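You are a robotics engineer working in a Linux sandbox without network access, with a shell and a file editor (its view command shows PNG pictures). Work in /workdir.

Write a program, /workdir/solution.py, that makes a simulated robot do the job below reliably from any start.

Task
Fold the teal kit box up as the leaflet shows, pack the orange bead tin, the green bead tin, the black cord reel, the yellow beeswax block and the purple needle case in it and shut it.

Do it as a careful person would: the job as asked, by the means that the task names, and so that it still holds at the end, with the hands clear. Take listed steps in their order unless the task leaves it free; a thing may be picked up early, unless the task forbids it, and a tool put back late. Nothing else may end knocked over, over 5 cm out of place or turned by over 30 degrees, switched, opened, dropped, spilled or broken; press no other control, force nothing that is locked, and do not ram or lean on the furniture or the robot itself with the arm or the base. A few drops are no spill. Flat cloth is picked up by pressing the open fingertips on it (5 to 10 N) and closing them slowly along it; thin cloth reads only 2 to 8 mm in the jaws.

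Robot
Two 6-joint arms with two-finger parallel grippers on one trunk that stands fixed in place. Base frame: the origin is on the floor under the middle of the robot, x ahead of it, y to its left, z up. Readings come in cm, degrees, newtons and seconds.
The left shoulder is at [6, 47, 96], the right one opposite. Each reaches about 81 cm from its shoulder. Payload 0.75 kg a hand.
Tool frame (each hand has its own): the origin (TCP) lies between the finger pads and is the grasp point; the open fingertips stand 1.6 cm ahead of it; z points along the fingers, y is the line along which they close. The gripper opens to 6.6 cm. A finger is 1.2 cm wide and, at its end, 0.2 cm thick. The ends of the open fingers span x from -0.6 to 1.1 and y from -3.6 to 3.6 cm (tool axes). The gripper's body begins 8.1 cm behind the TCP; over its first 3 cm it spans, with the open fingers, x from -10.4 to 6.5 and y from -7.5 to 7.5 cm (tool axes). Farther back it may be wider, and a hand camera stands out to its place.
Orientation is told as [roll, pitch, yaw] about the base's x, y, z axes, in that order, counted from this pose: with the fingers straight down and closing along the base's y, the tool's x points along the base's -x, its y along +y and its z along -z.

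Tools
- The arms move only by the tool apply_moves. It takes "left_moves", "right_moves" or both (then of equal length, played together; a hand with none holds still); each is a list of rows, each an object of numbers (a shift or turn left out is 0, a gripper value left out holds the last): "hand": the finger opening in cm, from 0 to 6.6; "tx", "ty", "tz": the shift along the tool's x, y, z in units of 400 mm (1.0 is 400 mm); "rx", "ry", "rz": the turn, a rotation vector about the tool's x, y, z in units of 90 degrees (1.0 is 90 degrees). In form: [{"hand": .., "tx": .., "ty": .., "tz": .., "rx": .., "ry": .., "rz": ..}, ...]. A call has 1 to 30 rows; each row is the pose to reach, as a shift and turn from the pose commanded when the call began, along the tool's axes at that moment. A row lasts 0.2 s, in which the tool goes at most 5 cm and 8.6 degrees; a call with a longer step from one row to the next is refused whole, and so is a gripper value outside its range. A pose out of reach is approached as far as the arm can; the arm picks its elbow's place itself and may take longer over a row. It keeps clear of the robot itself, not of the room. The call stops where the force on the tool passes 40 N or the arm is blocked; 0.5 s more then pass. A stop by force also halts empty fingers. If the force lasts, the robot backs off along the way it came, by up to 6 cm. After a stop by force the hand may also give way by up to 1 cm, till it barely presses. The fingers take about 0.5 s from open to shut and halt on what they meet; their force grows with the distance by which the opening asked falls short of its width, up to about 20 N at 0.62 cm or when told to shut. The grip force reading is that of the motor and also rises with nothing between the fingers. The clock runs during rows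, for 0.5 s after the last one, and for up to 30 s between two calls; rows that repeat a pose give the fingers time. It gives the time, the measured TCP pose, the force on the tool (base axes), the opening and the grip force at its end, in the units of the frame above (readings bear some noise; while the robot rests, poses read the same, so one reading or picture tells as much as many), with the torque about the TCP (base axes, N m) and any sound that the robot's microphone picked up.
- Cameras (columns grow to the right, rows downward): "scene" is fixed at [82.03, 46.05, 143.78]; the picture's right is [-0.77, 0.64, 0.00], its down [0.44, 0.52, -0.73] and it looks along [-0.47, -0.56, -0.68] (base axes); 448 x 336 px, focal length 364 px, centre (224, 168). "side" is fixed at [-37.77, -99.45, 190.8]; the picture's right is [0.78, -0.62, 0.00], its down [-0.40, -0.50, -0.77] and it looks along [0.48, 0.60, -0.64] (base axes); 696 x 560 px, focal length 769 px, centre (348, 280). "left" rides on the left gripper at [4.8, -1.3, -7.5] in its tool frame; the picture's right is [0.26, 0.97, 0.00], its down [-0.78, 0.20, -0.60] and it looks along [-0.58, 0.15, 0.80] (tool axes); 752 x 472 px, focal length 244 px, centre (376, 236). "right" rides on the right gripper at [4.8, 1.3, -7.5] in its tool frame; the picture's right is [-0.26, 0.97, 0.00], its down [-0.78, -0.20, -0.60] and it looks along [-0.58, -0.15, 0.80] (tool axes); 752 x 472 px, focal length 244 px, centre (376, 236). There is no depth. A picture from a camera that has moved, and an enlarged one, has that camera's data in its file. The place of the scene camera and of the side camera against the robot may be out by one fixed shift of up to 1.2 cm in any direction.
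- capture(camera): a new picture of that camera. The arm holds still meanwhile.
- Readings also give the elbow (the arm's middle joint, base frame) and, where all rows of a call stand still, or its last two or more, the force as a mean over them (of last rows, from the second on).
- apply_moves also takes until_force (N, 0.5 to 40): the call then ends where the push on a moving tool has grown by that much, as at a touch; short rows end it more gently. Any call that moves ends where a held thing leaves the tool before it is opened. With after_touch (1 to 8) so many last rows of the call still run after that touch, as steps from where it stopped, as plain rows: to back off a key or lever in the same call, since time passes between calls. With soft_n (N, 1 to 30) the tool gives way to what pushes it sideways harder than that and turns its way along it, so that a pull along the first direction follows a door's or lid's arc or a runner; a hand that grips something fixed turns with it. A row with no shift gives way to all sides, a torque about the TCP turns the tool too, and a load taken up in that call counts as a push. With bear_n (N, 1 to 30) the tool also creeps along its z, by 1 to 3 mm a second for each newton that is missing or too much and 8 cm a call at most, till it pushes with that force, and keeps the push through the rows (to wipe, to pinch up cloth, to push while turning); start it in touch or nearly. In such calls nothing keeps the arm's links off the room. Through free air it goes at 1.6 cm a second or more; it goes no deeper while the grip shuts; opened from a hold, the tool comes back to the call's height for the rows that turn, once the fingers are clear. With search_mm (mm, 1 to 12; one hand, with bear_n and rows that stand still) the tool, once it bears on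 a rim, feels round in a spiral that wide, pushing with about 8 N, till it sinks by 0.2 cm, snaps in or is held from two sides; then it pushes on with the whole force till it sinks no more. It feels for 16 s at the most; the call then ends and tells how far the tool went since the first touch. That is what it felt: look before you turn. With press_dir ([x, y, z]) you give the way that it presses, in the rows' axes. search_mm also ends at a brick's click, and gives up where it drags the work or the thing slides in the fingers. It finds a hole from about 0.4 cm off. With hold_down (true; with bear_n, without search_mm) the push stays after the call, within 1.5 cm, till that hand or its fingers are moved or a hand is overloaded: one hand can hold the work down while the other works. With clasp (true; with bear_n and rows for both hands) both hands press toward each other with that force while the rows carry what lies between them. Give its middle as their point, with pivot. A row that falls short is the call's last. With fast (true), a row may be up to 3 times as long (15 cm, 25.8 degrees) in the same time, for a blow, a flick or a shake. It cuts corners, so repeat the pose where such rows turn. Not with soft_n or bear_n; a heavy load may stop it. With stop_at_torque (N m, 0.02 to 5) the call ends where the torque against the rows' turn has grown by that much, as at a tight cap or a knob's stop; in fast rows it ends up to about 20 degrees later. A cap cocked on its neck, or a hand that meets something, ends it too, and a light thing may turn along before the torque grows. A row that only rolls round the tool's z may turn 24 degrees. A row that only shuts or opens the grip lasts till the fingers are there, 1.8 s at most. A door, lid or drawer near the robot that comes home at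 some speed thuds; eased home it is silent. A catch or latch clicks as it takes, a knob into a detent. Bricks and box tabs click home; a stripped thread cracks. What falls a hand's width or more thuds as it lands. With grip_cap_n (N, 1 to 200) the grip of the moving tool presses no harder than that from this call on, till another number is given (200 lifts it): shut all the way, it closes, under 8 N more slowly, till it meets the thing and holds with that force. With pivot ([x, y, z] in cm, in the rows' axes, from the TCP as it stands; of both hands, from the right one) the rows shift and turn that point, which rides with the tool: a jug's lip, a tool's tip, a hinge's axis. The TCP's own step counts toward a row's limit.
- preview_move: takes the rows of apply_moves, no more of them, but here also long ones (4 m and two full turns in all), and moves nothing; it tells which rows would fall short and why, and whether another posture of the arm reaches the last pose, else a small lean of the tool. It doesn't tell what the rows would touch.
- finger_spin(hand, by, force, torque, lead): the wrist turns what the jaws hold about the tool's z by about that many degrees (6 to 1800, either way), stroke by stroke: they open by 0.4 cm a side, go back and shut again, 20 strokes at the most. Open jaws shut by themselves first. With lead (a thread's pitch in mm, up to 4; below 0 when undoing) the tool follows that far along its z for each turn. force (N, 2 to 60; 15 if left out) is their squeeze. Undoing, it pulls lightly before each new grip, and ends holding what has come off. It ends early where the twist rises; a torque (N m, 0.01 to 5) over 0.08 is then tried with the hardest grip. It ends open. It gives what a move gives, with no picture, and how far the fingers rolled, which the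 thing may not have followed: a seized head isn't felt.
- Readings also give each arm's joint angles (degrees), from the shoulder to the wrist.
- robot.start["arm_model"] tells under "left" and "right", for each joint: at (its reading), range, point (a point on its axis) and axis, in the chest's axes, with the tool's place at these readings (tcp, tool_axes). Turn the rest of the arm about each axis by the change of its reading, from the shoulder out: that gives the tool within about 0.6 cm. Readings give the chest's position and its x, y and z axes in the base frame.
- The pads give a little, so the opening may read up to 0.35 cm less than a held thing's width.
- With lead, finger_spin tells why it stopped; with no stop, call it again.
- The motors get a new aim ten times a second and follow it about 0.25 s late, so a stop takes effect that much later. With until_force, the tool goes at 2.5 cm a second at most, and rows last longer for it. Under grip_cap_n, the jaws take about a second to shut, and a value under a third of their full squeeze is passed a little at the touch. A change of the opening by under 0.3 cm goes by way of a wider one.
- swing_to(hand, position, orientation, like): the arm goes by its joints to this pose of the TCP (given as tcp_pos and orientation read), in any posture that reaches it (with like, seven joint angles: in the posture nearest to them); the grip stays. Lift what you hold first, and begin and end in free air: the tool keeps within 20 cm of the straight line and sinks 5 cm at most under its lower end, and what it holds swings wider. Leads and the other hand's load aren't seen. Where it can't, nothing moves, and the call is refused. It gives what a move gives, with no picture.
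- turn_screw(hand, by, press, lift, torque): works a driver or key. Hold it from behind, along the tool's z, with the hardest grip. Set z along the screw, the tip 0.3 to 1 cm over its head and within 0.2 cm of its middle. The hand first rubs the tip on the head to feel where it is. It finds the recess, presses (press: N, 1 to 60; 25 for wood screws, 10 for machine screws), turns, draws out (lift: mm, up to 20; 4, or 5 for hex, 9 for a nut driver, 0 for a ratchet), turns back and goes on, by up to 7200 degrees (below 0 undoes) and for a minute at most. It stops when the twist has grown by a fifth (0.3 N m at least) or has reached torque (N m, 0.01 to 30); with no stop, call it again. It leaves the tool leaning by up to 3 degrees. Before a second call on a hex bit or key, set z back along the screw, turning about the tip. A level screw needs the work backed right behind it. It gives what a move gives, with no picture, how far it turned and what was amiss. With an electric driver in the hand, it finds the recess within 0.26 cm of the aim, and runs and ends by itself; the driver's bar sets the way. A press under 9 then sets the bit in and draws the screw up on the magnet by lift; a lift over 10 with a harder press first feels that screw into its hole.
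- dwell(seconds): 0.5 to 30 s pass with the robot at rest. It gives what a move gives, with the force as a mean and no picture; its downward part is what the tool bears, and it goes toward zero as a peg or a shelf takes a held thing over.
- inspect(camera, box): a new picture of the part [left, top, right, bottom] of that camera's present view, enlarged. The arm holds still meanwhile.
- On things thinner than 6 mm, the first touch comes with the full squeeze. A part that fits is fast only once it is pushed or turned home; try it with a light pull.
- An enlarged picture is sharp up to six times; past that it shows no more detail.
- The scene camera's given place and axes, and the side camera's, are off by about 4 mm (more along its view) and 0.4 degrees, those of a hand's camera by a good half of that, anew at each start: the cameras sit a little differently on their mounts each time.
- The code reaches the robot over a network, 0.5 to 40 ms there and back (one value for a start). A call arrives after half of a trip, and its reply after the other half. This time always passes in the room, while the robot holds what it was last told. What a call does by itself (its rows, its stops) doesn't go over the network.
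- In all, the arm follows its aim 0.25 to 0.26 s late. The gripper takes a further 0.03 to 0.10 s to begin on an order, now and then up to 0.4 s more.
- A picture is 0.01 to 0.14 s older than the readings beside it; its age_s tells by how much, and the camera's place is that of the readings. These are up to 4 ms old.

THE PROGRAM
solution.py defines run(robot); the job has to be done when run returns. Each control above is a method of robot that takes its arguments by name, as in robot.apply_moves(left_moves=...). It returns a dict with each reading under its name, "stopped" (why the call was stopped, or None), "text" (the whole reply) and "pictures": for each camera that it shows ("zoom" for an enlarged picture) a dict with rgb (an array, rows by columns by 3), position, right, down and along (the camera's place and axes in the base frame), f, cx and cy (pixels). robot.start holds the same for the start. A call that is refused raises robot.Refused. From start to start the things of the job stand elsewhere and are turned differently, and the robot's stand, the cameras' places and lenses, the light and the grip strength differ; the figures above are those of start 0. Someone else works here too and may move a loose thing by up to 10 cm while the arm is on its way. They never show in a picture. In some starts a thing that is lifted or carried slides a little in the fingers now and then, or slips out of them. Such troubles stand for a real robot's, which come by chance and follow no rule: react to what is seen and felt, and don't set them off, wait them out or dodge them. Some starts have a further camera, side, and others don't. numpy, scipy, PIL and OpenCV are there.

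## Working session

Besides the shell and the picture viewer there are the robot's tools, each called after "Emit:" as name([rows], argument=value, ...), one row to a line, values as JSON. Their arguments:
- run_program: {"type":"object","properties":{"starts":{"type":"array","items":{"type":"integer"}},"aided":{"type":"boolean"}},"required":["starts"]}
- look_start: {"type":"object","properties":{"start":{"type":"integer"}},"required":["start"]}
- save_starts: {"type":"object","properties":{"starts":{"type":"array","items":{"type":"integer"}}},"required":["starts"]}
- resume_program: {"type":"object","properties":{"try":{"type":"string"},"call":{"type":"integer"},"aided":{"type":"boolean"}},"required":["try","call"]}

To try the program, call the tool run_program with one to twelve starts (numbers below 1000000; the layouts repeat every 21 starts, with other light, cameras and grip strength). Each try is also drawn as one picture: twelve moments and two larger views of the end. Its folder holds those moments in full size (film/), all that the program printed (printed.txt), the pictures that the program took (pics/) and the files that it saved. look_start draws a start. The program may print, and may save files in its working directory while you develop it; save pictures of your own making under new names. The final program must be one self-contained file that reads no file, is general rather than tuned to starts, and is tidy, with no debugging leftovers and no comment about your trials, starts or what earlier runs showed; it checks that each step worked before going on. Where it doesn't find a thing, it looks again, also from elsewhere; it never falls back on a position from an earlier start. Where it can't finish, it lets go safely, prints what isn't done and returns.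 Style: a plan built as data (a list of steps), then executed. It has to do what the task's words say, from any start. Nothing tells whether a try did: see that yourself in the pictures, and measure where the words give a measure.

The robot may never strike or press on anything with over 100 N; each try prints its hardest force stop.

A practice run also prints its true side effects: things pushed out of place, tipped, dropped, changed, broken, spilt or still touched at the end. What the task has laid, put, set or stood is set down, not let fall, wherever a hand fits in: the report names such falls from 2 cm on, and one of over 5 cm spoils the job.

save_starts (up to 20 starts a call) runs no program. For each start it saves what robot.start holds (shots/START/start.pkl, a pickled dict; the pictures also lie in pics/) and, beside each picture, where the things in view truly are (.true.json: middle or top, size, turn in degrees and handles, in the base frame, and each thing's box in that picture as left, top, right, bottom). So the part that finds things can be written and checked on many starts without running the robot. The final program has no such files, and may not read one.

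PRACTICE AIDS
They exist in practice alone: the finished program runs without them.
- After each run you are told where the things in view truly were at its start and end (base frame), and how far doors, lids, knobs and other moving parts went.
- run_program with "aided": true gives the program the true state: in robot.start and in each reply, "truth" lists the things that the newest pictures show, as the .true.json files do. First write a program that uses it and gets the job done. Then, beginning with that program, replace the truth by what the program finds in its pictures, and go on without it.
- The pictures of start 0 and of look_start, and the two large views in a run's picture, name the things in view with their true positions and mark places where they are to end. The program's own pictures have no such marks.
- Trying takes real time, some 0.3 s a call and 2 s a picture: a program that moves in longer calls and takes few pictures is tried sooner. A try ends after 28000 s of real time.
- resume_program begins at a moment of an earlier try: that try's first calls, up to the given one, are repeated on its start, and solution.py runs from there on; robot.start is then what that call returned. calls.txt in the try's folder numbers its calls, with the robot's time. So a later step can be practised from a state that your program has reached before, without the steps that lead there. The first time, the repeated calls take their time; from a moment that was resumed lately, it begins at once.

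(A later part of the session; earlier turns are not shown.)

```bash
cd /workdir && cat dev/extra.py && cat sec.sh lg.sh && cat src/e_job.py
```

```text
def _crank(self,job,section):
    arm=job.left
    self.push_upright(job, section)
    face, press = 0.05, 5
    arm.move(self.astride(section, 160, 1).pushing(-section.out * 3), step=0.6, angle=4, hold=1)
    for _ in range(5):
        direction = bearing(section.tips(arm)[0] - self.HINGE) % 360
        job.note('roll', direction, press, section.tips(arm))
        if direction > 180: break
        arm.move(self.astride(section, direction + 13, press), step=0.5, angle=4, hold=1); press+=2
    inner, outer = section.tips(arm); r=norm(inner-self.HINGE); o=np.array([0.05,min(outer[1],2.3)])
    arm.bear(arm.way,press=16,hold=2); job.note('bear',section.tips(arm))
    for a,b in((direction+4,205),(209,222),(226,240)):
        ways=[]
        for d in np.linspace(a,b,5):
            tip=self.HINGE+r*heading(d); ways.append(section.outer(o,min(-8,bearing(o-tip)),norm(o-tip)).opened(0))
        arm.bear(*ways,press=16 if b<230 else 8,grip_cap_n=9,hold=2); job.note('crank',b,section.tips(arm))
    arm.way=arm.where()
    return self.lock(job,section)
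_work=RollOver.work
def _w(self,job,section):
    self.k=getattr(self,'k',-1)+1
    return (_crank if self.k%2 else _work)(self,job,section)
RollOver.work=_w
_co=Job.carry_out
def _co2(job,tasks,later):
    if isinstance(tasks[0],RaiseBack) and getattr(job,'bad',0): raise Trouble('front not locked')
    try: _co(job,tasks,later)
    except Trouble as e:
        if not isinstance(tasks[0],(FrontTask,Pack)): raise
        LOG.append('TROUBLE %s'%e); SUM.append('FAIL'); job.bad=isinstance(tasks[0],FrontTask)
Job.carry_out=_co2
#!/bin/bash
# sec.sh RUN START 'task regex' [count] [skip]
awk -v pat="^# ($3)" '/^# /{p=($0~pat)} p' runs/$1_start$2/log.txt | grep -v " end \| look " | sed 's/the force on the tool passed its limit at/F/; s/(the readings.*//; s/; the commanded.*//' | grep -v "^! .*stopped" | tail -n +${5:-1} | head -${4:-60} | cut -c1-160
#!/bin/bash
# lg.sh RUN START [grep -v pattern] [from] [count]
grep -v " end \| look \|^= est${3:+\\|$3}" runs/$1_start$2/log.txt | tail -n +${4:-1} | head -${5:-60} | cut -c1-150


# ---------------------------------------------------------------- where the box can stand

GRID = np.mgrid[28:59:2, -2:47:2, -180:180:10]
PLACES = GRID.reshape(3, -1).T.astype(float)
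PARKS = {'left': Way(np.array([28.0, 48, 108]), FINGERS_DOWN, ZERO),
         'right': Way(np.array([30.0, -46, 108]), FINGERS_DOWN, ZERO)}


def grid_links():
    """Pairs of neighbouring places, and how far the card shifts and turns between them."""
    cells, links = np.indices(GRID.shape[1:]).reshape(3, -1).T, []
    for step in np.mgrid[-1:2, -1:2, -1:2].reshape(3, -1).T[14:]:
        ends = cells + step
        ends[:, 2] %= GRID.shape[3]
        keep = np.flatnonzero(np.all((ends >= 0) & (ends < GRID.shape[1:]), 1))
        links.append((keep, np.ravel_multi_index(ends[keep].T, GRID.shape[1:]), np.tile(step * [2, 2, 2.5], (len(keep), 1))))
    return [np.concatenate(part) for part in zip(*links)]


LINKS = grid_links()


BALANCE, SLUGGISHNESS = np.array([0, 4.5]), 170
WORKPLACE = np.array([38.0, 12.0])


def handles(box):
    """Ways to take hold of the box at the origin: pinching a raised side, or pressing on the flat card."""
    pinches, spots = [], [BALANCE]
    for side, sign in (('left', -1), ('right', 1)):
        if box[side + ' side'] > 45:
            spot = along_card((2.8, box[side + ' side']), face=0)
            pinches += [Way(on_table(((8.65 + spot[0]) * sign, 1), spot[1]), aim_tool(-UP, X * flip), grip=0) for flip in (1, -1)]
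        elif box[side + ' side'] < 8:
            spots += [(10.7 * sign, -8.6), (10.7 * sign, 8.4)]
    return pinches + [Way(on_table(spot, CARD), aim_tool(-UP, Y * flip), grip=0.8)
                      for spot in spots for flip in (1, -1) if len(pinches) < 4]


def trailing(hold):
    """The links that flat card follows when it is dragged by one spot, and so trails behind it."""
    first, _, step = LINKS
    spot, spin = hold.point[:2], np.radians(step[:, 2] * 4)
    lever = spot - BALANCE
    arm = (lever @ [1, 1j]) * np.exp(1j * (np.radians(PLACES[first, 2]) + spin / 2))
    swing = np.imag(np.conj(arm) * (step[:, :2] @ [1, 1j])) + spin * (lever @ spot)
    return abs(swing / (lever @ lever + SLUGGISHNESS) - spin) < 0.035


# ---------------------------------------------------------------- the job

class Job:
    """What is known about the box, the things and the room, and the moves that all tasks share."""

    def __init__(self, robot):
        self.robot, self.room = robot, Room()
        self.left, self.right = self.arms = Arm(robot, 'left'), Arm(robot, 'right')
        self.box, self.things, self.views, self.maps = None, {}, [], {}
        self.parked, self.stuck = set(), set()
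        self.active = self.left

    def note(self, *values):
        pass

    # ------------------------------------------------------------ getting about

    def travel(self, arm, way, alone=True):
        """Goes by the joints to a waypoint in free air, over the lowest arch that clears everything."""
        other = self.arms[arm is self.left]
        if alone and other.side not in self.parked:
            self.travel(other, PARKS[other.side], alone=False)
            self.parked.add(other.side)
        self.parked.discard(arm.side)
        self.active = arm
        first, last, routes = arm.joints, inverse(arm.side, way.tcp, way.rot)[0], []
        for before, after in ((0, 0), (0, 7), (7, 0), (7, 7), (0, 16), (16, 0), (16, 16), (28, 28)):
            corners = [first, first - np.radians(before) * np.eye(6)[1], last - np.radians(after) * np.eye(6)[1], last]
            poses = [forward(arm.side, q)[:2] for q in densify(corners, 0.16)]
            room = self.room.clearance(arm.side, *map(np.array, zip(*poses)), self.box)
            spare = min(0, room.min() - min(2, room[0], room[-1]) + 0.3)
            routes.append((spare, [corners[i] for i, lift in ((1, before), (2, after)) if lift]))
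            if spare == 0:
                break
        for q in max(routes, key=lambda route: route[0])[1]:
            arm.swing(Way(*forward(arm.side, q)[:2], ZERO))
        arm.swing(way._replace(grip=None, force=ZERO))

    def let_go(self):
        """Opens both hands where they are and lifts them clear."""
        for arm in self.arms:
            for _ in range(2):
                try:
                    if arm.side not in self.parked:
                        arm.rise(min(max(12, arm.way.point[2] - TABLE + 3), 25))
                    break
                except Trouble:
                    continue

    # ------------------------------------------------------------ looking

    def shoot(self, arm, points=None):
        if arm.width < WIDE - 0.2:
            arm.move(arm.way.opened(WIDE), hold=1)
        if points is None:
            return View(self.robot.capture(camera=arm.side)['pictures'][arm.side], arm)
        return View(self.robot.inspect(camera=arm.side, box=zoom_box(arm, points))['pictures']['zoom'], arm)

    def visit(self, lookouts, score):
        """Goes to the best lookout that the arm finds a way to."""
        for _ in range(4):
            best = score.argmax()
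            try:
                self.travel(lookouts.arm, lookouts.way(best))
                return best
            except Trouble:
                score = score - 9 * (norm(lookouts.joints - lookouts.joints[best], axis=1) < 0.5)
        raise Trouble(f'the {lookouts.arm.side} hand gets to no place to look from')

    def scan(self, arm, area, views, count):
        """Adds pictures until each point of an area has been seen twice from nearby, or for `count` times."""
        spots = area[np.linspace(0, len(area) - 1, 9).astype(int)]
        lookouts = Lookouts(arm, self.room, self.box, spots, (32, 42), (0, 22))
        sees = lookouts.sees(area) & (norm(area - lookouts.eyes[:, None], axis=2) < 48)
        for _ in range(count):
            seen = sum((np.isfinite(view.colours(area[None])[0, :, 0]) & (norm(area - view.eye, axis=1) < 48)
                        for view in views), np.zeros(len(area)))
            gain = sees @ np.clip(2 - seen, 0, 2) ** 2 / len(area)
            if gain.max() < 0.04:
                break
            self.visit(lookouts, gain - 0.02 * lookouts.effort)
            views.append(self.shoot(arm))

    @staticmethod
    def match_blank(guesses, view):
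        """The best fit of the flat blank to one picture whose camera may be well off."""
        fits = []
        for guess in guesses:
            box = refine(guess, [view], guess.state, FLAT_DOUBT, (2.5, 1.6, 0.8, 0.4, 0.2, 0.15), wobble=LOOSE_CAMERA)[0]
            found, due = agreement(box, [view])
            fits.append((found.sum() - 0.4 * due.sum(), found.sum() / max(due.sum(), 60), box, view.match(box, 0.15)))
            view.wobble = np.zeros(6)
            view.pose_camera()
        return max(fits, key=lambda fit: fit[0])[1:]

    def find_blank(self):
        """Finds the flat blank, from high above the table."""
        area = grid_points((22, -10), (11, 15), 4, 0).reshape(-1, 3)
        lookouts = Lookouts(self.left, self.room, None, [on_table((43, y)) for y in (6, 16, 26)], (48,), (0, 15, 25))
        score = lookouts.sees(area).mean(1) - 0.1 * lookouts.effort
        for _ in range(5):
            used = self.visit(lookouts, score)
            view, scene = self.shoot(self.left), View(self.robot.capture(camera='scene')['pictures']['scene'])
            guesses = search(Box([42, 18] + [0] * (STATE - 2)), [view, scene], 20)
            share, box, match = self.match_blank([fine for guess in guesses for fine in search(guess, [view], 4, 0)], view)
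            if share > 0.65:
                return box, match
            score -= 0.5 * (norm(lookouts.joints - lookouts.joints[used], axis=1) < 1)
        raise Trouble("the flat box isn't to be seen")

    def calibrate(self):
        """Learns the arms' zero errors and the cameras' seats from varied pictures of the blank."""
        self.box, first = self.find_blank()
        matches, points = [first], self.box.points(EDGES[::12])
        spots = [self.box.at(x, y) for x, y in ((0, 5), (-9, -6), (9, -6), (-8, 17), (8, 17))]
        for arm, distances, slants in ((self.left, (22, 30), (0, 20, 35)), (self.right, (24, 32, 42), (0, 20, 35, 50))):
            lookouts = Lookouts(arm, self.room, self.box, spots, distances, slants)
            worth = lookouts.sees(points).mean(1) / norm(lookouts.eyes - points.mean(0), axis=1)
            novelty, chosen = np.full(len(worth), 2.0), []
            for _ in range(7):
                chosen.append((worth * novelty).argmax())
                novelty = np.minimum(novelty, norm((lookouts.joints - lookouts.joints[chosen[-1]]) * [2, 2, 2, 1.3, 1.6, 0.6], axis=1))
            for i in sorted(chosen, key=lambda i: -lookouts.joints[i, 5] * np.sign(arm.joints[5])):
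                self.visit(lookouts, -norm(lookouts.joints - lookouts.joints[i], axis=1))
                view = self.shoot(arm)
                share, _, match = self.match_blank(search(self.box, [view], 8, 10), view)
                matches += [match] * int(share > 0.6)
            if sum(match.view.arm is arm for match in matches) < 3:
                raise Trouble(f"the {arm.side} hand's camera doesn't make out the box")
        for scale in (3, 1, 0.3, 0.08):
            self.box = adjust(self.box, matches, self.box.state, FLAT_DOUBT, scale, arms=self.arms)[0]
        for arm in self.arms:
            arm.take_stock()
        self.views = [match.view for match in matches]

    def survey(self):
        """Calibrates, maps the table and finds the five things."""
        self.calibrate()
        self.scan(self.right, grid_points((25, -26), (11, 11), 4, 0).reshape(-1, 3), self.views, 4)
        self.scan(self.left, grid_points((28, 18), (12, 10), 4, 0).reshape(-1, 3), self.views, 2)
        self.room.chart(self.views, self.box)
        self.spot(THINGS, self.views)
        for thing in THINGS:
            if thing not in self.things:
                self.seek(thing)
        self.rightmost = min(place[1] for place in self.things.values())

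    def spot(self, things, views):
        """Notes where these things show in the pictures, and tells whether all of them did."""
        top = TopView(views, MAP_POINTS + UP * 1.9, self.room.bare(self.box))
        allowed = (self.room.to_clutter > 1.5) & (MAP_POINTS[..., 0] > 20) & (MAP_POINTS[..., 1] > -32)
        spots = {thing: spot_thing(thing, top, allowed) for thing in things}
        for thing, spot in spots.items():
            if spot is not None:
                like = top.like(thing) * (norm(top.points[..., :2] - spot, axis=2) < thing.radius + 0.3)
                offsets = (top.points[..., :2] - spot) @ [1, 1j]
                self.things[thing] = np.array([*spot, np.degrees(np.angle(np.sum(like * offsets ** 2))) / 2])
        return all(spot is not None for spot in spots.values())

    def seek(self, thing):
        """Looks for a thing round where it was last seen, then all over the table."""
        middles = [self.things[thing][:2]] * (thing in self.things) + [(42, -10), (42, 12), (42, 32), (38, 52)]
        for middle in middles:
            views = []
            area = grid_points(np.subtract(middle, 16), (9, 9), 4, 0).reshape(-1, 3)
            self.scan(self.left if middle[1] > 5 else self.right, area[(area[:, 0] > 22) & (area[:, 0] < 66)], views, 3)
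            if views and self.spot([thing], views):
                return
        raise Trouble(f"the {thing.name} isn't to be found")

    def look(self, expected=None, arm=None):
        """Fits the model to new pictures; the creases that were worked on may be far from what is expected."""
        expected, arm = expected or {}, arm or self.left
        prior = self.box.folded(expected)
        doubt = np.array([3, 3, 10] + [(40, 9)[name == 'inner wall'] if name in expected else
                                       3 if abs(prior[name]) > 0.5 else 0.05 for name in NAMES[1:]], float)
        worked = CARRIED[EDGE_PANEL][:, [NAMES.index(name) for name in expected]].any(1)
        outline, focus = prior.points(EDGES[::10]), prior.points(EDGES[worked | ~worked.any()][::4])
        lookouts = Lookouts(arm, self.room, prior, [outline.mean(0), (outline.mean(0) + focus.mean(0)) / 2], (30, 37), (0, 17, 32))
        score = (lookouts.sees(outline).mean(1) + lookouts.sees(focus).mean(1) - 0.07 * lookouts.effort
                 - 0.006 * norm(lookouts.eyes - focus.mean(0), axis=1) - 0.5 * lookouts.sights[:, 2])
        self.views = []
        for count in range(5):
            used = self.visit(lookouts, score)
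            score -= 0.6 * (lookouts.sights @ lookouts.sights[used] > cos(26))
            self.views = self.views[-2:] + [self.shoot(arm, outline if count < 2 else None)]
            fits = [fit_box(prior, self.views, doubt)]
            if fits[0][2] < 0.8:
                starts = [prior] + [self.box] * (count > 0)
                fits += [fit_box(guess, self.views, doubt if count < 2 else np.maximum(doubt, 6))
< truncated lines 280-306 >
...zeros(len(places)))

    def fitness(self, task, box, places):
        """The leeway that a task has at each place of the box, for each of its choices."""
        box = box.moved(ZERO)
        return np.array([np.min([self.room.leeway_at(side, ways, places) for side, ways in task.course(box, choice).items()]
                                + [np.full(len(places), 9.0)], 0) for choice in task.choices])

    def workspace(self, task):
        """The card, the hands' low parts in a task and what else it needs free, for the box at the origin."""
        box = self.box.moved(ZERO)
        hands = [way.tcp + WHOLE_HAND @ way.rot.T for ways in task.course(box, task.choices[0]).values() for way in ways]
        return np.concatenate([box.points(FACES), task.KEEP_FREE, *[hand[hand[:, 2] < TABLE + 3] for hand in hands]])

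    def ready(self, task):
        here = self.box.place[None]
        return (self.fitness(task, self.box, here).max() > 0.3 and self.room.gap_at(self.box, here)[0] > -1.5
                and self.crowding(self.workspace(task), here)[0] < 40)

    def choose_route(self, tasks):
        """The cheapest way to a place that suits the next tasks: its first hold and stretch, and all its places."""
        box, count = self.box, len(PLACES)
        gap = self.room.gap_at(box, PLACES)
        toll = (1 + 25 * np.clip(1.5 - gap, 0, 9) + 1.5 * self.crowding(box.moved(ZERO).points(FACES), PLACES)
                + 9 * np.clip(self.rightmost + 4 - PLACES[:, 1], 0, 9))
        holds, links, starts = [(arm, hold) for arm in self.arms for hold in handles(box)], [], []
        here = norm(wrap(PLACES - box.place) * [1, 1, 0.25], axis=1)
        for k, (arm, hold) in enumerate(holds):
            held = self.room.leeway_at(arm.side, [hold, hold.shifted(UP * 6)], np.vstack([PLACES, box.place])) > 0.6
            usable = held[LINKS[0]] & held[LINKS[1]] & (trailing(hold) if hold.grip else True)
            first, last, step = (part[usable] for part in LINKS)
            length = norm(step * [1, 1, 2 if hold.grip else 1], axis=1) * (1 + (arm is self.right))
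            links.append((first + k * count, last + k * count, length * (toll[first] + toll[last]) / 4))
            cells = np.flatnonzero(held[:-1])
            links.append((cells + k * count, cells + len(holds) * count, np.full(len(cells), 22.0)))
            if held[-1] and here[cells].min() < 4:
                starts.append(k * count + cells[here[cells].argmin()])
        if not starts:
            raise Trouble('the box is out of reach')
        first, last, cost = (np.concatenate(part) for part in zip(*links))
        graph = sparse.csr_matrix((cost, (first, last)), shape=(count * (len(holds) + 1),) * 2)
        costs, sources, _ = csgraph.dijkstra(graph, False, starts, return_predecessors=True, min_only=True)
        worth, still = np.zeros(count), np.ones(count, bool)
        for i, task in enumerate(tasks[:7]):
            if task not in self.maps:
                self.maps[task] = np.minimum(self.fitness(task, box, PLACES).max(0), self.room.gap_at(box, PLACES) + 0.5)
            still &= self.maps[task] > (1.2 if i else 0.8)
            worth += still * (22 + 3 * np.minimum(self.maps[task], 3)) * bool(task.course(box, 1))
            box = box.folded(task.outcome)
        worth += (14 * np.minimum(self.maps[tasks[0]], 3) - 1e4 * (self.maps[tasks[0]] <= 0.8) - 3 * toll
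                  - 18 * self.crowding(self.workspace(tasks[0]), PLACES))
        totals = costs - np.tile(worth, len(holds) + 1)
        nodes = [totals.argmin()]
        if totals[nodes[0]] > 5e3:
            raise Trouble(f'there is no room to work on the {tasks[0].name}')
        while sources[nodes[0]] >= 0:
            nodes.insert(0, sources[nodes[0]])
        self.note('route', PLACES[nodes[-1] % count], self.maps[tasks[0]][nodes[-1] % count], costs[nodes[-1]], len({node // count for node in nodes}))
        holds_used, cells = np.divmod(nodes, count)
        return *holds[holds_used[0]], PLACES[cells[np.cumprod(holds_used == holds_used[0]) > 0]], PLACES[cells]

    def slide(self, arm, hold, places):
        """Slides the box through places."""
        first = hold.placed(self.box.place)
        path = [hold.placed(place) for place in places[min(1, len(places) - 1):]]
        self.travel(arm, first.shifted(UP * 7))
        if hold.grip:
            arm.settle(first.shifted(UP * 1.2), within=0.3, tries=1)
            arm.move(first, step=0.5)
            arm.bear(first, press=7, hold=3)
            arm.bear(*path, press=7, hold=3)
            self.note('dragged', hold.point[:2], places[-1], path[-1].point - arm.where().point)
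            arm.bear(path[-1].shifted((path[-1].point - arm.where().point) * [1, 1, 0]), press=7, hold=3)
            arm.way = arm.where()
        else:
            arm.move(first.shifted(UP * 4).opened(4.5), first.opened(4.5), hold=1)
            arm.move(first, hold=2)
            if arm.width < 0.08:
                return arm.rise(9)
            arm.move(*[way.shifted(UP * 0.15) for way in [first] + path], angle=7)
            arm.move(path[-1], hold=1)
            arm.move(path[-1].opened(4.5), hold=1)
        arm.rise(9)
        packed = [thing for thing in self.things if self.inside(thing)]
        before, self.box = self.box, self.box.moved(places[-1])
        for thing in packed:
            self.things[thing][:2] = self.box.at(*(on_table(self.things[thing]) - before.origin) @ before.axes)[:2]

    def clear_away(self, task, places):
        """Puts aside what is in the way of the box at these places and of the task at the last; tells if anything was."""
        card, workspace = self.box.moved(ZERO).points(FACES), self.workspace(task)
        uses = [(card, place) for place in places[2:]] + [(workspace, places[-1])]
        blocking = {thing: None for points, place in uses for thing, gap in self.gaps(points, place[None]).items() if gap < 0.9}
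        taken = np.concatenate([points @ turn(UP * place[2]).T + place * [1, 1, 0] for points, place in [(card, self.box.place)] + uses])
        for thing in blocking:
            if thing in self.stuck:
                raise Trouble(f"the {thing.name} is in the box's way")
            spots = self.free_spots(thing, taken)
            spots[:, 3] += 0.5 * abs(norm(spots[:, :2] - WORKPLACE, axis=1) - task.ASIDE)
            self.note('aside', thing.name, len(spots))
            if not self.transfer(thing, spots, 0):
                self.stuck.add(thing)
        return bool(blocking)

    def make_ready(self, tasks):
        """Brings the box to a place where the first task can be done, and tells how to do it there."""
        task, self.stuck = tasks[0], set()
        for _ in range(14):
            if not self.ready(task):
                arm, hold, stretch, route = self.choose_route(tasks)
                if not self.clear_away(task, route):
                    self.slide(arm, hold, stretch)
                    self.look()
                    self.stuck = set()
            elif not self.clear_away(task, self.box.place[None]):
                return task.choices[self.fitness(task, self.box, self.box.place[None]).argmax()]
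        raise Trouble(f"the box doesn't get to a place for the {task.name}")

    # ------------------------------------------------------------ moving the things

    def free_spots(self, thing, taken):
        """Places on the table for a thing, as rows of x, y, direction and cost."""
        spots = grid_points((29, self.rightmost), (13, int((66 - self.rightmost) / 2.5)), 2.5, 0).reshape(-1, 3)
        others = np.array([on_table(place) for other, place in self.things.items() if other is not thing])
        room = np.minimum.reduce([distance_to(spots, taken) - 1, distance_to(spots, others) - 1.5,
                                  lookup(self.room.to_clutter, spots) - 1]) - thing.radius
        return np.array([(x, y, angle, -min(spare, 4)) for (x, y, _), spare in zip(spots, room) if spare > 1.5
                         for angle in range(0, 360, 45)]).reshape(-1, 4)

    def grasps(self, thing, arm):
        """Ways to grasp the thing where it lies, for the thing at the origin, each with its cost."""
        place = self.things[thing]
        others = [(on_table(spot), other.radius * 0.9) for other, spot in self.things.items() if other is not thing]
        card, options = self.box.points(FACES), []
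        low_card = card[card[:, 2] < TABLE + 6]
        for closing in range(0, 360, 15 if thing.length == thing.width else 90):
            across = thing.width if closing % 180 else thing.length
            opening = min(WIDE, across + 2)
            tips = on_table(place) + np.outer([1, -1], level(place[2] + closing)) * (opening / 2 + 0.4)
            room = min(distance_to(tips, low_card).min() - 0.5, *[norm(tips - at, axis=1).min() - radius for at, radius in others])
            for lean in (0, -12, 12, -24, 24, -35, 35):
                way = Way(on_table(ZERO, 0.55 + 0.6 * abs(sin(lean))), turn(level(closing) * lean) @ aim_tool(-UP, level(closing)), grip=opening)
                spare = self.room.leeway_at(arm.side, [way, way.shifted(UP * 7)], place[None])[0]
                if spare > 0.4:
                    options.append((abs(lean) / 8 + 4 * (across > thing.width) - min(spare, 2.5) - 3 * min(room, 1.5), closing, way))
        return options

    def choose_transfer(self, thing, targets, floor):
        """The arm, the grasp and the target for the cheapest way of moving a thing to one of the targets."""
        options, place = [], self.things[thing]
        for arm in self.arms:
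            grasps = sorted(self.grasps(thing, arm), key=lambda option: option[0])
            for cost, closing, way in grasps[:None if floor else 12]:
                places = targets[:, :3] - UP * (closing + 90 if thing.length == thing.width else 0)
                spare = self.room.leeway_at(arm.side, [way, way.shifted(UP * 6)], places)
                costs = cost + targets[:, 3] - np.minimum(spare, 2.5) + abs(wrap(places[:, 2] - place[2])) / 120
                if not (floor and closing % 180 == 0 and thing.length != thing.width):
                    options += [(costs[i] + (arm is self.right), arm, way, places[i]) for i in np.argsort(costs) if spare[i] > 0.4][:6]
        for _, arm, way, target in sorted(options, key=lambda option: option[0])[:150]:
            for height in (3.0, 5.3)[bool(floor):]:
                ends = [way.shifted(UP * height).placed(spot) for spot in (place, target)]
                path = between(*ends, 3, 20)
                room = self.room.clearance(arm.side, np.array([w.tcp for w in path]), np.array([w.rot for w in path]), self.box, 0)
                if room.min() > -0.1:
                    return arm, way, target, height
        return None

    def transfer(self, thing, targets, floor):
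        """Moves a thing to the best of some targets; False if no hand can get it to any of them."""
        for count in range(5):
            choice = self.choose_transfer(thing, targets, floor) if len(targets) else None
            if not choice:
                return False
            arm, way, target, height = choice
            before = self.things[thing]
            self.travel(arm, way.placed(before).shifted(UP * 7))
            view = self.shoot(arm)
            seen = measure_thing(thing, view, before[:2], self.room.bare(self.box))
            self.note('measured', arm.side, before, seen, target)
            if seen is None:
                in_view = self.spot([thing], [view])
                if not in_view:
                    self.seek(thing)
                if not (in_view and count):
                    continue
                seen = self.things[thing]
            seen[2] = before[2] + wrap(seen[2] - before[2], 90) * (thing.length != thing.width)
            self.things[thing] = seen
            if norm(seen[:2] - before[:2]) < 1.5 and abs(seen[2] - before[2]) < 20:
                break
        else:
            raise Trouble(f"the {thing.name} can't be made out")
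        self.carry(arm, thing, way.placed(self.things[thing]), way.placed(target).shifted(UP * floor), height - floor)
        self.things[thing] = target.copy()
        return True

    def carry(self, arm, thing, pick, put, height):
        """Picks a thing up, carries it low and sets it down."""
        arm.settle(pick.shifted(UP * 2.6), within=0.15)
        arm.move(pick, step=1, hold=1)
        arm.move(pick.opened(0), hold=3, grip_cap_n=12)
        width, above = arm.width, put.shifted(UP * height).opened(0)
        for way in (None, pick._replace(point=np.append(pick.point[:2], above.point[2]), grip=0), above):
            if way:
                arm.move(way, step=2.2)
            self.note('carry', arm.width)
            if not thing.width - 0.5 < arm.width < thing.length + 0.3:
                raise Trouble(f"the {thing.name} isn't in the hand")
        arm.settle(above, within=0.15)
        arm.move(put.opened(0), step=1, hold=2)
        arm.move(put.opened(width + 0.9), hold=2, grip_cap_n=200)
        arm.move(put.shifted(UP * 6).opened(None))
        arm.rise(10)

    # ------------------------------------------------------------ carrying out the plan

    def attempt(self, tasks):
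        """One go at the first of the tasks, and a look at what came of it."""
        task = tasks[0]
        try:
            choice = self.make_ready(tasks)
            expected = task.attempt(self, choice) or {}
        except Trouble as trouble:
            print(f'{task.name}: {trouble}')
            self.let_go()
            expected = {}
        self.look({name: expected.get(name, self.box[name]) for name in task.outcome})
        if isinstance(task, Pack) and not self.spot([task.thing], self.views):
            self.seek(task.thing)

    def carry_out(self, tasks, later):
        """Works on a step's tasks, the handiest first, until all are done."""
        tries = {task: task.tries for task in tasks}
        while pending := [task for task in tasks if not task.done(self)]:
            pending.sort(key=lambda task: (tries[task] == task.tries, not self.ready(task)))
            if not tries[pending[0]]:
                raise Trouble(f"the {pending[0].name} doesn't stay as it should")
            tries[pending[0]] -= 1
            self.attempt(pending + later)


FLAT_DOUBT = np.array([20, 20, 30] + [0.01] * (STATE - 3))
LOOSE_CAMERA = np.array([2, 2, 2, 0.06, 0.06, 0.06])
SEEN_WELL = [name for name in NAMES if name not in ('wall top', 'inner wall', 'flap')]


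def run(robot):
    job, plan = Job(robot), make_plan()
    try:
        job.survey()
        while plan:
            job.carry_out(plan[0][1], [task for _, tasks in plan[1:] for task in tasks])
            plan.pop(0)
    except Trouble as trouble:
        print(f'Stopped, because {trouble}. Not done: ' + '; '.join(text for text, _ in plan) + '.')
        job.let_go()
```

```bash
cd /workdir && sed -n 278,308p src/e_job.py; cat src/a_core.py | sed -n 150,333p
```

```text
        box = self.box.moved(ZERO)
        hands = [way.tcp + WHOLE_HAND @ way.rot.T for ways in task.course(box, task.choices[0]).values() for way in ways]
        return np.concatenate([box.points(FACES), task.KEEP_FREE, *[hand[hand[:, 2] < TABLE + 3] for hand in hands]])

    def ready(self, task):
        here = self.box.place[None]
        return (self.fitness(task, self.box, here).max() > 0.3 and self.room.gap_at(self.box, here)[0] > -1.5
                and self.crowding(self.workspace(task), here)[0] < 40)

    def choose_route(self, tasks):
        """The cheapest way to a place that suits the next tasks: its first hold and stretch, and all its places."""
        box, count = self.box, len(PLACES)
        gap = self.room.gap_at(box, PLACES)
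        toll = (1 + 25 * np.clip(1.5 - gap, 0, 9) + 1.5 * self.crowding(box.moved(ZERO).points(FACES), PLACES)
                + 9 * np.clip(self.rightmost + 4 - PLACES[:, 1], 0, 9))
        holds, links, starts = [(arm, hold) for arm in self.arms for hold in handles(box)], [], []
        here = norm(wrap(PLACES - box.place) * [1, 1, 0.25], axis=1)
        for k, (arm, hold) in enumerate(holds):
            held = self.room.leeway_at(arm.side, [hold, hold.shifted(UP * 6)], np.vstack([PLACES, box.place])) > 0.6
            usable = held[LINKS[0]] & held[LINKS[1]] & (trailing(hold) if hold.grip else True)
            first, last, step = (part[usable] for part in LINKS)
            length = norm(step * [1, 1, 2 if hold.grip else 1], axis=1) * (1 + (arm is self.right))
            links.append((first + k * count, last + k * count, length * (toll[first] + toll[last]) / 4))
            cells = np.flatnonzero(held[:-1])
            links.append((cells + k * count, cells + len(holds) * count, np.full(len(cells), 22.0)))
            if held[-1] and here[cells].min() < 4:
                starts.append(k * count + cells[here[cells].argmin()])
        if not starts:
            raise Trouble('the box is out of reach')
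        first, last, cost = (np.concatenate(part) for part in zip(*links))
        graph = sparse.csr_matrix((cost, (first, last)), shape=(count * (len(holds) + 1),) * 2)
        return self._replace(force=force)

    def opened(self, grip):
        return self._replace(grip=grip)

    def placed(self, place):
        """This waypoint when what it belongs to is moved from the origin to (x, y, yaw)."""
        axes = turn(UP * place[2])
        return self._replace(point=axes @ self.point + [place[0], place[1], 0], rot=axes @ self.rot)


def between(first, last, step, angle):
    """Evenly spaced waypoints that lead from one to another."""
    start = first.tcp + first.rot @ last.tip
    spin = turn_between(first.rot, last.rot)
    count = int(np.ceil(max(norm(last.point - start) / step, norm(spin) / angle,
                            norm(last.force - first.force) / 6, 0.5)))
    return [Way(start + (last.point - start) * t, first.rot @ turn(spin * t), last.tip, last.grip,
                first.force + (last.force - first.force) * t)
            for t in np.arange(1, count + 1) / count]


class Arm:
    """One arm, driven in true coordinates: zero errors, sag, friction and give are allowed for."""

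    def __init__(self, robot, side):
        self.robot, self.side, self.reply = robot, side, robot.start
        self.signs = np.array([-1, 1, 1, -1, 1, -1]) if side == 'left' else np.ones(6)
        self.errors = np.zeros(12)  # six joint zeros, then the camera's shift and turn
        self.heard, self.grip = [], WIDE
        tcp, rot = self.read_pose()
        picture = robot.start['pictures'][side]
        self.mount = rot.T @ (picture['position'] - tcp), rot.T @ camera_axes(picture)
        self.take_stock()

    def read_pose(self):
        angles = self.reply[self.side + '_orientation']
        rot = Rotation.from_euler('xyz', angles, degrees=True).as_matrix() @ FINGERS_DOWN
        return np.array(self.reply[self.side + '_tcp_pos']), rot

    @property
    def joints(self):
        return inverse(self.side, *self.read_pose())[0] + self.errors[:6]

    @property
    def width(self):
        return self.reply[self.side + '_gripper_width']

    @property
    def squeeze(self):
        return self.reply[self.side + '_gripper_force']

    def where(self, tip=TIPS):
        """The waypoint at which the tool really is."""
        tcp, rot = forward(self.side, self.joints)[:2]
        return Way(tcp + rot @ tip, rot, tip)

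    def take_stock(self):
        """Starts anew from the measured pose, as the robot does after a stop."""
        self.way, self.goal, self.sent = self.where(), self.joints, Way(*self.read_pose(), ZERO)
        self.sliding, self.trim = np.zeros(6), np.zeros(6)

    def command(self, way, follow=True):
        """The pose to order so that the tool comes to rest at this waypoint."""
        q = inverse(self.side, way.tcp, way.rot)[0] + self.trim
        _, rot, points, axes = forward(self.side, q)
        torque = np.sum(axes * np.cross(way.point - points, way.force), 1) / 100
        if follow:
            self.sliding = np.clip(self.sliding + wrap(np.degrees(q - self.goal)) / 0.15, -1, 1)
            if norm(way.force) > 1:
                self.sliding[1:3] = np.clip(torque[1:3] / 0.6, -1, 1)
        self.goal = q
        masses = ((0.8, (points[1] + points[2]) / 2, 2), (0.7, 0.45 * points[2] + 0.55 * points[3], 3),
                  (0.75, points[3] + rot @ [-1, 0, 7], 6))
        weight = sum(mass * np.sum(axes * np.cross(centre - points, -UP), 1) * (np.arange(6) < carriers)
                     for mass, centre, carriers in masses) * 0.0981
        order = (q - self.errors[:6] + JOINT_FRICTION * self.sliding - JOINT_SAG * weight
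                 + torque / JOINT_STIFFNESS)
        return Way(*forward(self.side, order)[:2], ZERO, way.grip)

    def call(self, name, **arguments):
        self.reply = getattr(self.robot, name)(**arguments)
        self.heard.append(self.reply.get('heard', ''))
        return self.reply['stopped']

    def swing(self, way):
        """Goes by the joints to a waypoint in free air."""
        self.goal, self.trim = self.joints, np.zeros(6)
        order = self.command(way)
        angles = Rotation.from_matrix(order.rot @ FINGERS_DOWN).as_euler('xyz', degrees=True)
        like = np.degrees(np.insert(self.goal * self.signs, 2, 0))
        try:
            stopped = self.call('swing_to', hand=self.side, position=order.point.tolist(),
                                orientation=angles.tolist(), like=like.tolist())
        except self.robot.Refused as refusal:
            self.take_stock()
            raise Trouble(f'the {self.side} arm finds no way: {refusal}')
        self.way, self.sent = way, order
        if stopped:
            self.take_stock()
            raise Trouble(stopped)

    def send(self, orders, **options):
        """Plays ordered poses as rows; a stop because the jaws lost touch is no mishap."""
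        steps, last = [], self.sent
        for order in orders:
            steps += between(last, order, 4.7, 8.2)
            last = order
        while steps:
            rows, batch, steps = [], steps[:30], steps[30:]
            for order in batch:
                shift = self.sent.rot.T @ (order.point - self.sent.point) / 40
                spin = turn_between(self.sent.rot, order.rot) / 90
                rows.append(dict(zip(('tx', 'ty', 'tz', 'rx', 'ry', 'rz'), map(float, (*shift, *spin)))))
                if order.grip is not None and abs(order.grip - self.grip) > 0.3 * (0 < order.grip < WIDE):
                    self.grip = rows[-1]['hand'] = float(np.clip(order.grip, 0, WIDE))
            if 'bear_n' in options:
                options.update(press_dir=(self.sent.rot.T @ -UP).tolist(), hold_down=True)
            stopped = self.call('apply_moves', **{self.side + '_moves': rows}, **options)
            self.sent = batch[-1]
            if stopped:
                row, self.grip = re.search(r'row (\d+)', stopped), np.inf
                if not (row and 'held thing' in stopped):
                    self.take_stock()
                    raise Trouble(stopped)
                self.sent, rest = Way(*self.read_pose(), ZERO), batch[int(row[1]) - 1:] + steps
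                if 'bear_n' in options:
                    rest = [order.shifted(UP * (self.sent.point - rest[0].point)[2]) for order in rest + rest[-1:] * 3]
                steps = between(self.sent, rest[0], 4.7, 8.2) + rest[1:]

    def spread(self, ways, step, angle):
        path = []
        for way in ways:
            path += between(path[-1] if path else self.way, way, step, angle)
        return path

    def move(self, *ways, hold=0, step=2.5, angle=6, **options):
        """Follows waypoints in straight lines and stays for `hold` more rows."""
        path = self.spread(ways, step, angle)
        orders = [self.command(way) for way in path]
        self.way = path[-1]
        self.send(orders + orders[-1:] * hold, **options)

    def bear(self, *ways, press, pull=ZERO, hold=0, **options):
        """Follows waypoints while the robot keeps the tool pressed down with a set force."""
        before, force = self.way.force, pull - UP * press
        path = self.spread([way.pushing(before) for way in ways], 3, 6)
        path += path[-1:] * hold
        orders = []
        for i, way in enumerate(path):
            plain = self.command(way, False)
            order = self.command(way.pushing(before + (force - before) * min(1, (i + 1) / min(3, len(path)))), False)
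            orders.append(order.shifted(UP * (plain.point - order.point + (plain.rot - order.rot) @ way.tip)[2]))
        self.send(orders, bear_n=press, **options)
        last = path[-1]
        self.way = last.shifted(UP * (self.where(last.tip).point - last.point)[2]).pushing(force)
        self.sent = self.command(self.way)

    def settle(self, *ways, within=0.1, tries=3, **options):
        """Moves to a waypoint, then corrects what the readings show to be left over."""
        self.move(*ways, hold=1, **options)
        way = self.way
        for _ in range(tries):
            if norm(way.point - self.where(way.tip).point) < within:
                break
            left_over = inverse(self.side, way.tcp, way.rot)[0] - self.joints
            self.trim = np.clip(self.trim + 0.8 * left_over, -0.05, 0.05)
            self.move(way, hold=1)

    def rise(self, height):
        """Lets go, lifts the fingertips to this height over the table and opens the hand."""
        way = self.way.pushing(ZERO).opened(min(WIDE, self.width + 0.9))
        lift = max(0, TABLE + height - way.point[2])
        self.move(way, way.shifted(UP * lift * 0.7), way.shifted(UP * lift).opened(WIDE),
                  step=3, hold=1, grip_cap_n=200)

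    def wait(self, seconds):
        self.call('dwell', seconds=seconds)


def camera_axes(picture):
    axes = np.column_stack([picture['right'], picture['down'], picture['along']])
    return Rotation.from_matrix(axes).as_matrix()
```

```bash
cd /workdir && ./sec.sh 085 1 'inner wall' 70; ls start0/pics runs/085_start1 | head -40
```

```text
# inner wall call 316 t=621
  324 under [[-1.69,7.82],[2.37,2.65]] w6.58 g0 F-5/23 | FW50 WT18 IW46 LS80 LF79 RS76 RF76 @39.4,13.0,140 t0
  325 upright [[-3.88,8.07],[0.16,2.85]] w6.60 g1 F-5/24 | FW88 WT18 IW46 LS80 LF89 RS76 RF89 @39.4,13.0,140 t0
  326 roll 163.37 5 [[-3.28,5.6],[0.02,3.11]] w4.13 g1 F0/23 | FW91 WT17 IW65 LS80 LF95 RS76 RF94 @39.4,13.0,140 t0
  327 roll 178.48 5 [[-3.26,4.82],[0.28,2.59]] w4.19 g2 F10/24 | FW91 WT17 IW79 LS80 LF94 RS76 RF93 @39.4,13.0,140 t0
  328 roll 189.03 5 [[-3.2,4.31],[0.46,2.29]] w4.18 g3 F12/24 | FW91 WT20 IW86 LS80 LF94 RS76 RF93 @39.4,13.0,140 t0
  329 roll 201.72 5 [[-3.12,3.69],[0.19,2.13]] w3.66 g3 F11/23 | FW89 WT22 IW96 LS81 LF90 RS76 RF90 @39.4,13.0,140 t0
  330 roll 213.44 5 [[-2.9,3.13],[0.18,2.0]] w3.28 g7 F10/24 | FW88 WT27 IW101 LS82 LF89 RS76 RF89 @39.4,13.0,140 t0
  331 roll 225.05 5 [[-2.51,2.69],[0.19,1.88]] w2.82 g8 F11/23 | FW89 WT32 IW106 LS84 LF89 RS76 RF89 @39.4,13.0,140 t0
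  332 narrow [[-1.87,2.1],[0.19,1.85]] w2.08 g12 F14/23 | FW89 WT41 IW112 LS85 LF90 RS76 RF90 @39.4,13.1,140 t0
  STOP stopped in row 1 (left hand): the held thing left the tool
  335 squeeze [[-0.78,1.92],[0.17,1.83]] w0.95 g25 F-5/1 | FW91 WT54 IW123 LS87 LF90 RS76 RF90 @39.4,13.2,141 t0
  336 square [[-0.83,1.77],[-0.01,1.77]] w0.82 g22 F7/-0 | FW91 WT58 IW121 LS88 LF90 RS76 RF90 @39.2,13.0,140 t0
= est FW49 WT46 IW56 LS87 LF80 LB86 RS84 RF77 RB84 @38.5,13.1,140
= tru FW52 WT28 IW70 LS87 LF85 LB86 RS84 RF83 RB84 @39.2,12.9,140 t0
# inner wall call 342 t=661
  352 under [[-1.64,7.77],[2.42,2.57]] w6.60 g0 F-4/24 | FW51 WT28 IW70 LS87 LF85 RS84 RF82 @39.3,13.1,140 t0
  353 upright [[-3.84,7.92],[0.23,2.72]] w6.60 g0 F-5/26 | FW88 WT28 IW70 LS87 LF89 RS82 RF90 @39.3,13.1,140 t0
  354 roll 169.37 5 [[-3.11,5.25],[0.19,2.76]] w4.13 g1 F-4/23 | FW89 WT28 IW70 LS87 LF90 RS82 RF91 @39.3,13.1,140 t0
  355 roll 207.64 7 [[-3.27,3.27],[0.28,1.18]] w4.12 g0 F-0/23 | FW86 WT34 IW90 LS87 LF89 RS84 RF89 @39.3,13.1,140 t0
  356 bear [[-3.36,2.37],[0.24,0.32]] w4.14 g1 F4/23 | FW87 WT36 IW97 LS87 LF89 RS85 RF89 @39.3,13.1,140 t0
  357 crank 205 [[-2.15,1.62],[0.16,0.12]] w2.76 g8 F17/21 | FW89 WT40 IW115 LS87 LF90 RS86 RF89 @39.3,13.2,141 t0
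  358 crank 222 [[-1.92,1.16],[0.17,0.11]] w2.34 g8 F19/22 | FW89 WT47 IW114 LS87 LF90 RS87 RF90 @39.3,13.2,141 t0
  359 crank 240 [[-1.65,0.8],[0.19,0.08]] w1.98 g8 F12/22 | FW90 WT49 IW116 LS87 LF90 RS87 RF90 @39.3,13.2,141 t0
  361 squeeze [[-0.78,1.63],[0.39,1.53]] w1.18 g28 F-15/23 | FW90 WT55 IW121 LS87 LF90 RS87 RF90 @39.6,13.2,140 t6
  362 squeeze [[-1.13,2.25],[0.43,2.01]] w1.58 g29 F-15/22 | FW90 WT50 IW120 LS87 LF90 RS87 RF90 @39.7,13.2,139 t7
  363 squeeze [[-1.46,2.59],[0.46,2.09]] w1.99 g29 F-10/22 | FW90 WT45 IW120 LS87 LF90 RS87 RF90 @39.7,13.2,139 t8
  364 square [[-0.26,1.23],[0.58,1.24]] w0.84 g26 F-3/19 | FW91 WT58 IW121 LS87 LF90 RS88 RF90 @39.8,13.2,139 t2
= est FW48 WT94 LS87 LF80 LB85 RS85 RF77 RB84 @38.9,13.0,139
= tru FW51 WT30 IW71 LS87 LF85 LB86 RS84 RF83 RB84 @39.6,12.8,139 t0
# inner wall call 370 t=706
  379 under [[-1.56,7.8],[2.5,2.62]] w6.58 g0 F-5/24 | FW51 WT30 IW71 LS87 LF85 RS84 RF82 @39.7,13.0,139 t0
  380 upright [[-3.85,7.98],[0.18,2.76]] w6.60 g1 F-6/24 | FW88 WT30 IW71 LS87 LF89 RS82 RF89 @39.7,13.0,139 t0
  381 roll 171.01 5 [[-3.16,5.18],[0.15,2.7]] w4.13 g1 F-4/23 | FW90 WT30 IW71 LS87 LF90 RS82 RF92 @39.7,13.0,139 t0
  382 roll 211.63 5 [[-3.34,2.97],[0.24,0.92]] w4.13 g1 F-1/23 | FW86 WT36 IW92 LS87 LF89 RS84 RF89 @39.7,13.0,139 t0
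  383 roll 239.60 5 [[-2.6,1.08],[0.38,0.17]] w3.12 g1 F-2/22 | FW88 WT42 IW108 LS87 LF89 RS86 RF89 @39.7,13.0,139 t0
  384 narrow [[-1.57,0.28],[0.22,0.07]] w1.80 g6 F-5/23 | FW90 WT46 IW120 LS87 LF90 RS87 RF90 @39.7,13.1,139 t0
  386 squeeze [[-0.75,0.53],[0.23,0.43]] w0.98 g26 F-9/24 | FW91 WT58 IW121 LS87 LF90 RS87 RF90 @39.7,13.1,139 t1
  387 square [[-0.53,0.26],[0.3,0.27]] w0.83 g21 F3/24 | FW91 WT59 IW121 LS87 LF90 RS88 RF90 @39.7,13.1,139 t0
= est FW49 WT83 IW15 LS87 LF80 LB85 RS84 RF78 RB84 @39.0,13.1,139
= tru FW51 WT31 IW72 LS87 LF85 LB86 RS84 RF82 RB84 @39.6,13.0,139 t0
# inner wall call 393 t=743
  403 under [[-1.76,7.75],[2.29,2.57]] w6.58 g0 F-6/22 | FW51 WT31 IW72 LS87 LF85 RS84 RF82 @39.7,13.1,140 t0
  404 upright [[-3.92,7.99],[0.11,2.76]] w6.60 g1 F-5/22 | FW89 WT31 IW72 LS86 LF89 RS84 RF90 @39.7,13.1,140 t0
  405 roll 170.77 5 [[-3.19,5.2],[0.11,2.72]] w4.13 g1 F-3/21 | FW89 WT31 IW72 LS86 LF90 RS84 RF91 @39.7,13.1,140 t0
  406 roll 209.92 7 [[-3.38,3.06],[0.2,1.01]] w4.13 g1 F-1/22 | FW85 WT36 IW91 LS86 LF89 RS84 RF89 @39.7,13.1,140 t0
  407 bear [[-3.53,2.16],[0.07,0.14]] w4.13 g1 F4/22 | FW86 WT38 IW96 LS86 LF89 RS85 RF89 @39.7,13.1,140 t0
  408 crank 205 [[-2.24,1.64],[0.06,0.16]] w2.74 g7 F19/20 | FW89 WT40 IW115 LS86 LF90 RS86 RF90 @39.7,13.1,140 t0
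  409 crank 222 [[-2.03,1.12],[0.05,0.08]] w2.32 g7 F20/20 | FW89 WT48 IW114 LS86 LF90 RS87 RF90 @39.7,13.1,140 t0
  410 crank 240 [[-1.72,0.72],[0.08,0.04]] w1.93 g8 F12/22 | FW90 WT50 IW116 LS86 LF90 RS87 RF90 @39.7,13.1,140 t0
  412 squeeze [[-0.93,1.68],[0.29,1.57]] w1.22 g29 F-15/21 | FW90 WT55 IW121 LS86 LF90 RS87 RF90 @40.0,13.1,138 t6
  413 squeeze [[-1.29,2.32],[0.32,2.07]] w1.63 g29 F-15/22 | FW90 WT50 IW120 LS86 LF90 RS87 RF90 @40.1,13.1,138 t8
  414 squeeze [[-1.57,2.47],[0.36,1.96]] w1.99 g29 F-10/20 | FW90 WT47 IW119 LS86 LF90 RS87 RF90 @40.1,13.1,138 t8
  415 square [[-0.41,0.9],[0.42,0.91]] w0.83 g27 F-6/20 | FW91 WT59 IW121 LS86 LF90 RS88 RF90 @40.1,13.1,138 t1
= est FW49 WT96 LS87 LF80 LB86 RS85 RF78 RB84 @39.2,13.0,138
= tru FW51 WT32 IW72 LS87 LF85 LB86 RS84 RF83 RB84 @39.9,12.8,138 t0
TROUBLE the inner wall doesn't stay as it should
runs/085_start1:
calls.txt
ck_102.pkl
ck_133.pkl
ck_143.pkl
ck_156.pkl
ck_170.pkl
ck_179.pkl
ck_188.pkl
ck_198.pkl
ck_208.pkl
ck_253.pkl
ck_269.pkl
ck_279.pkl
ck_301.pkl
ck_316.pkl
ck_342.pkl
ck_370.pkl
ck_393.pkl
ck_421.pkl
ck_43.pkl
ck_453.pkl
ck_463.pkl
ck_473.pkl
ck_493.pkl
ck_508.pkl
ck_520.pkl
ck_530.pkl
ck_559.pkl
ck_65.pkl
ck_75.pkl
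ck_88.pkl
film
film.png
log.txt
map.png
pics
printed.txt
solution.py
```

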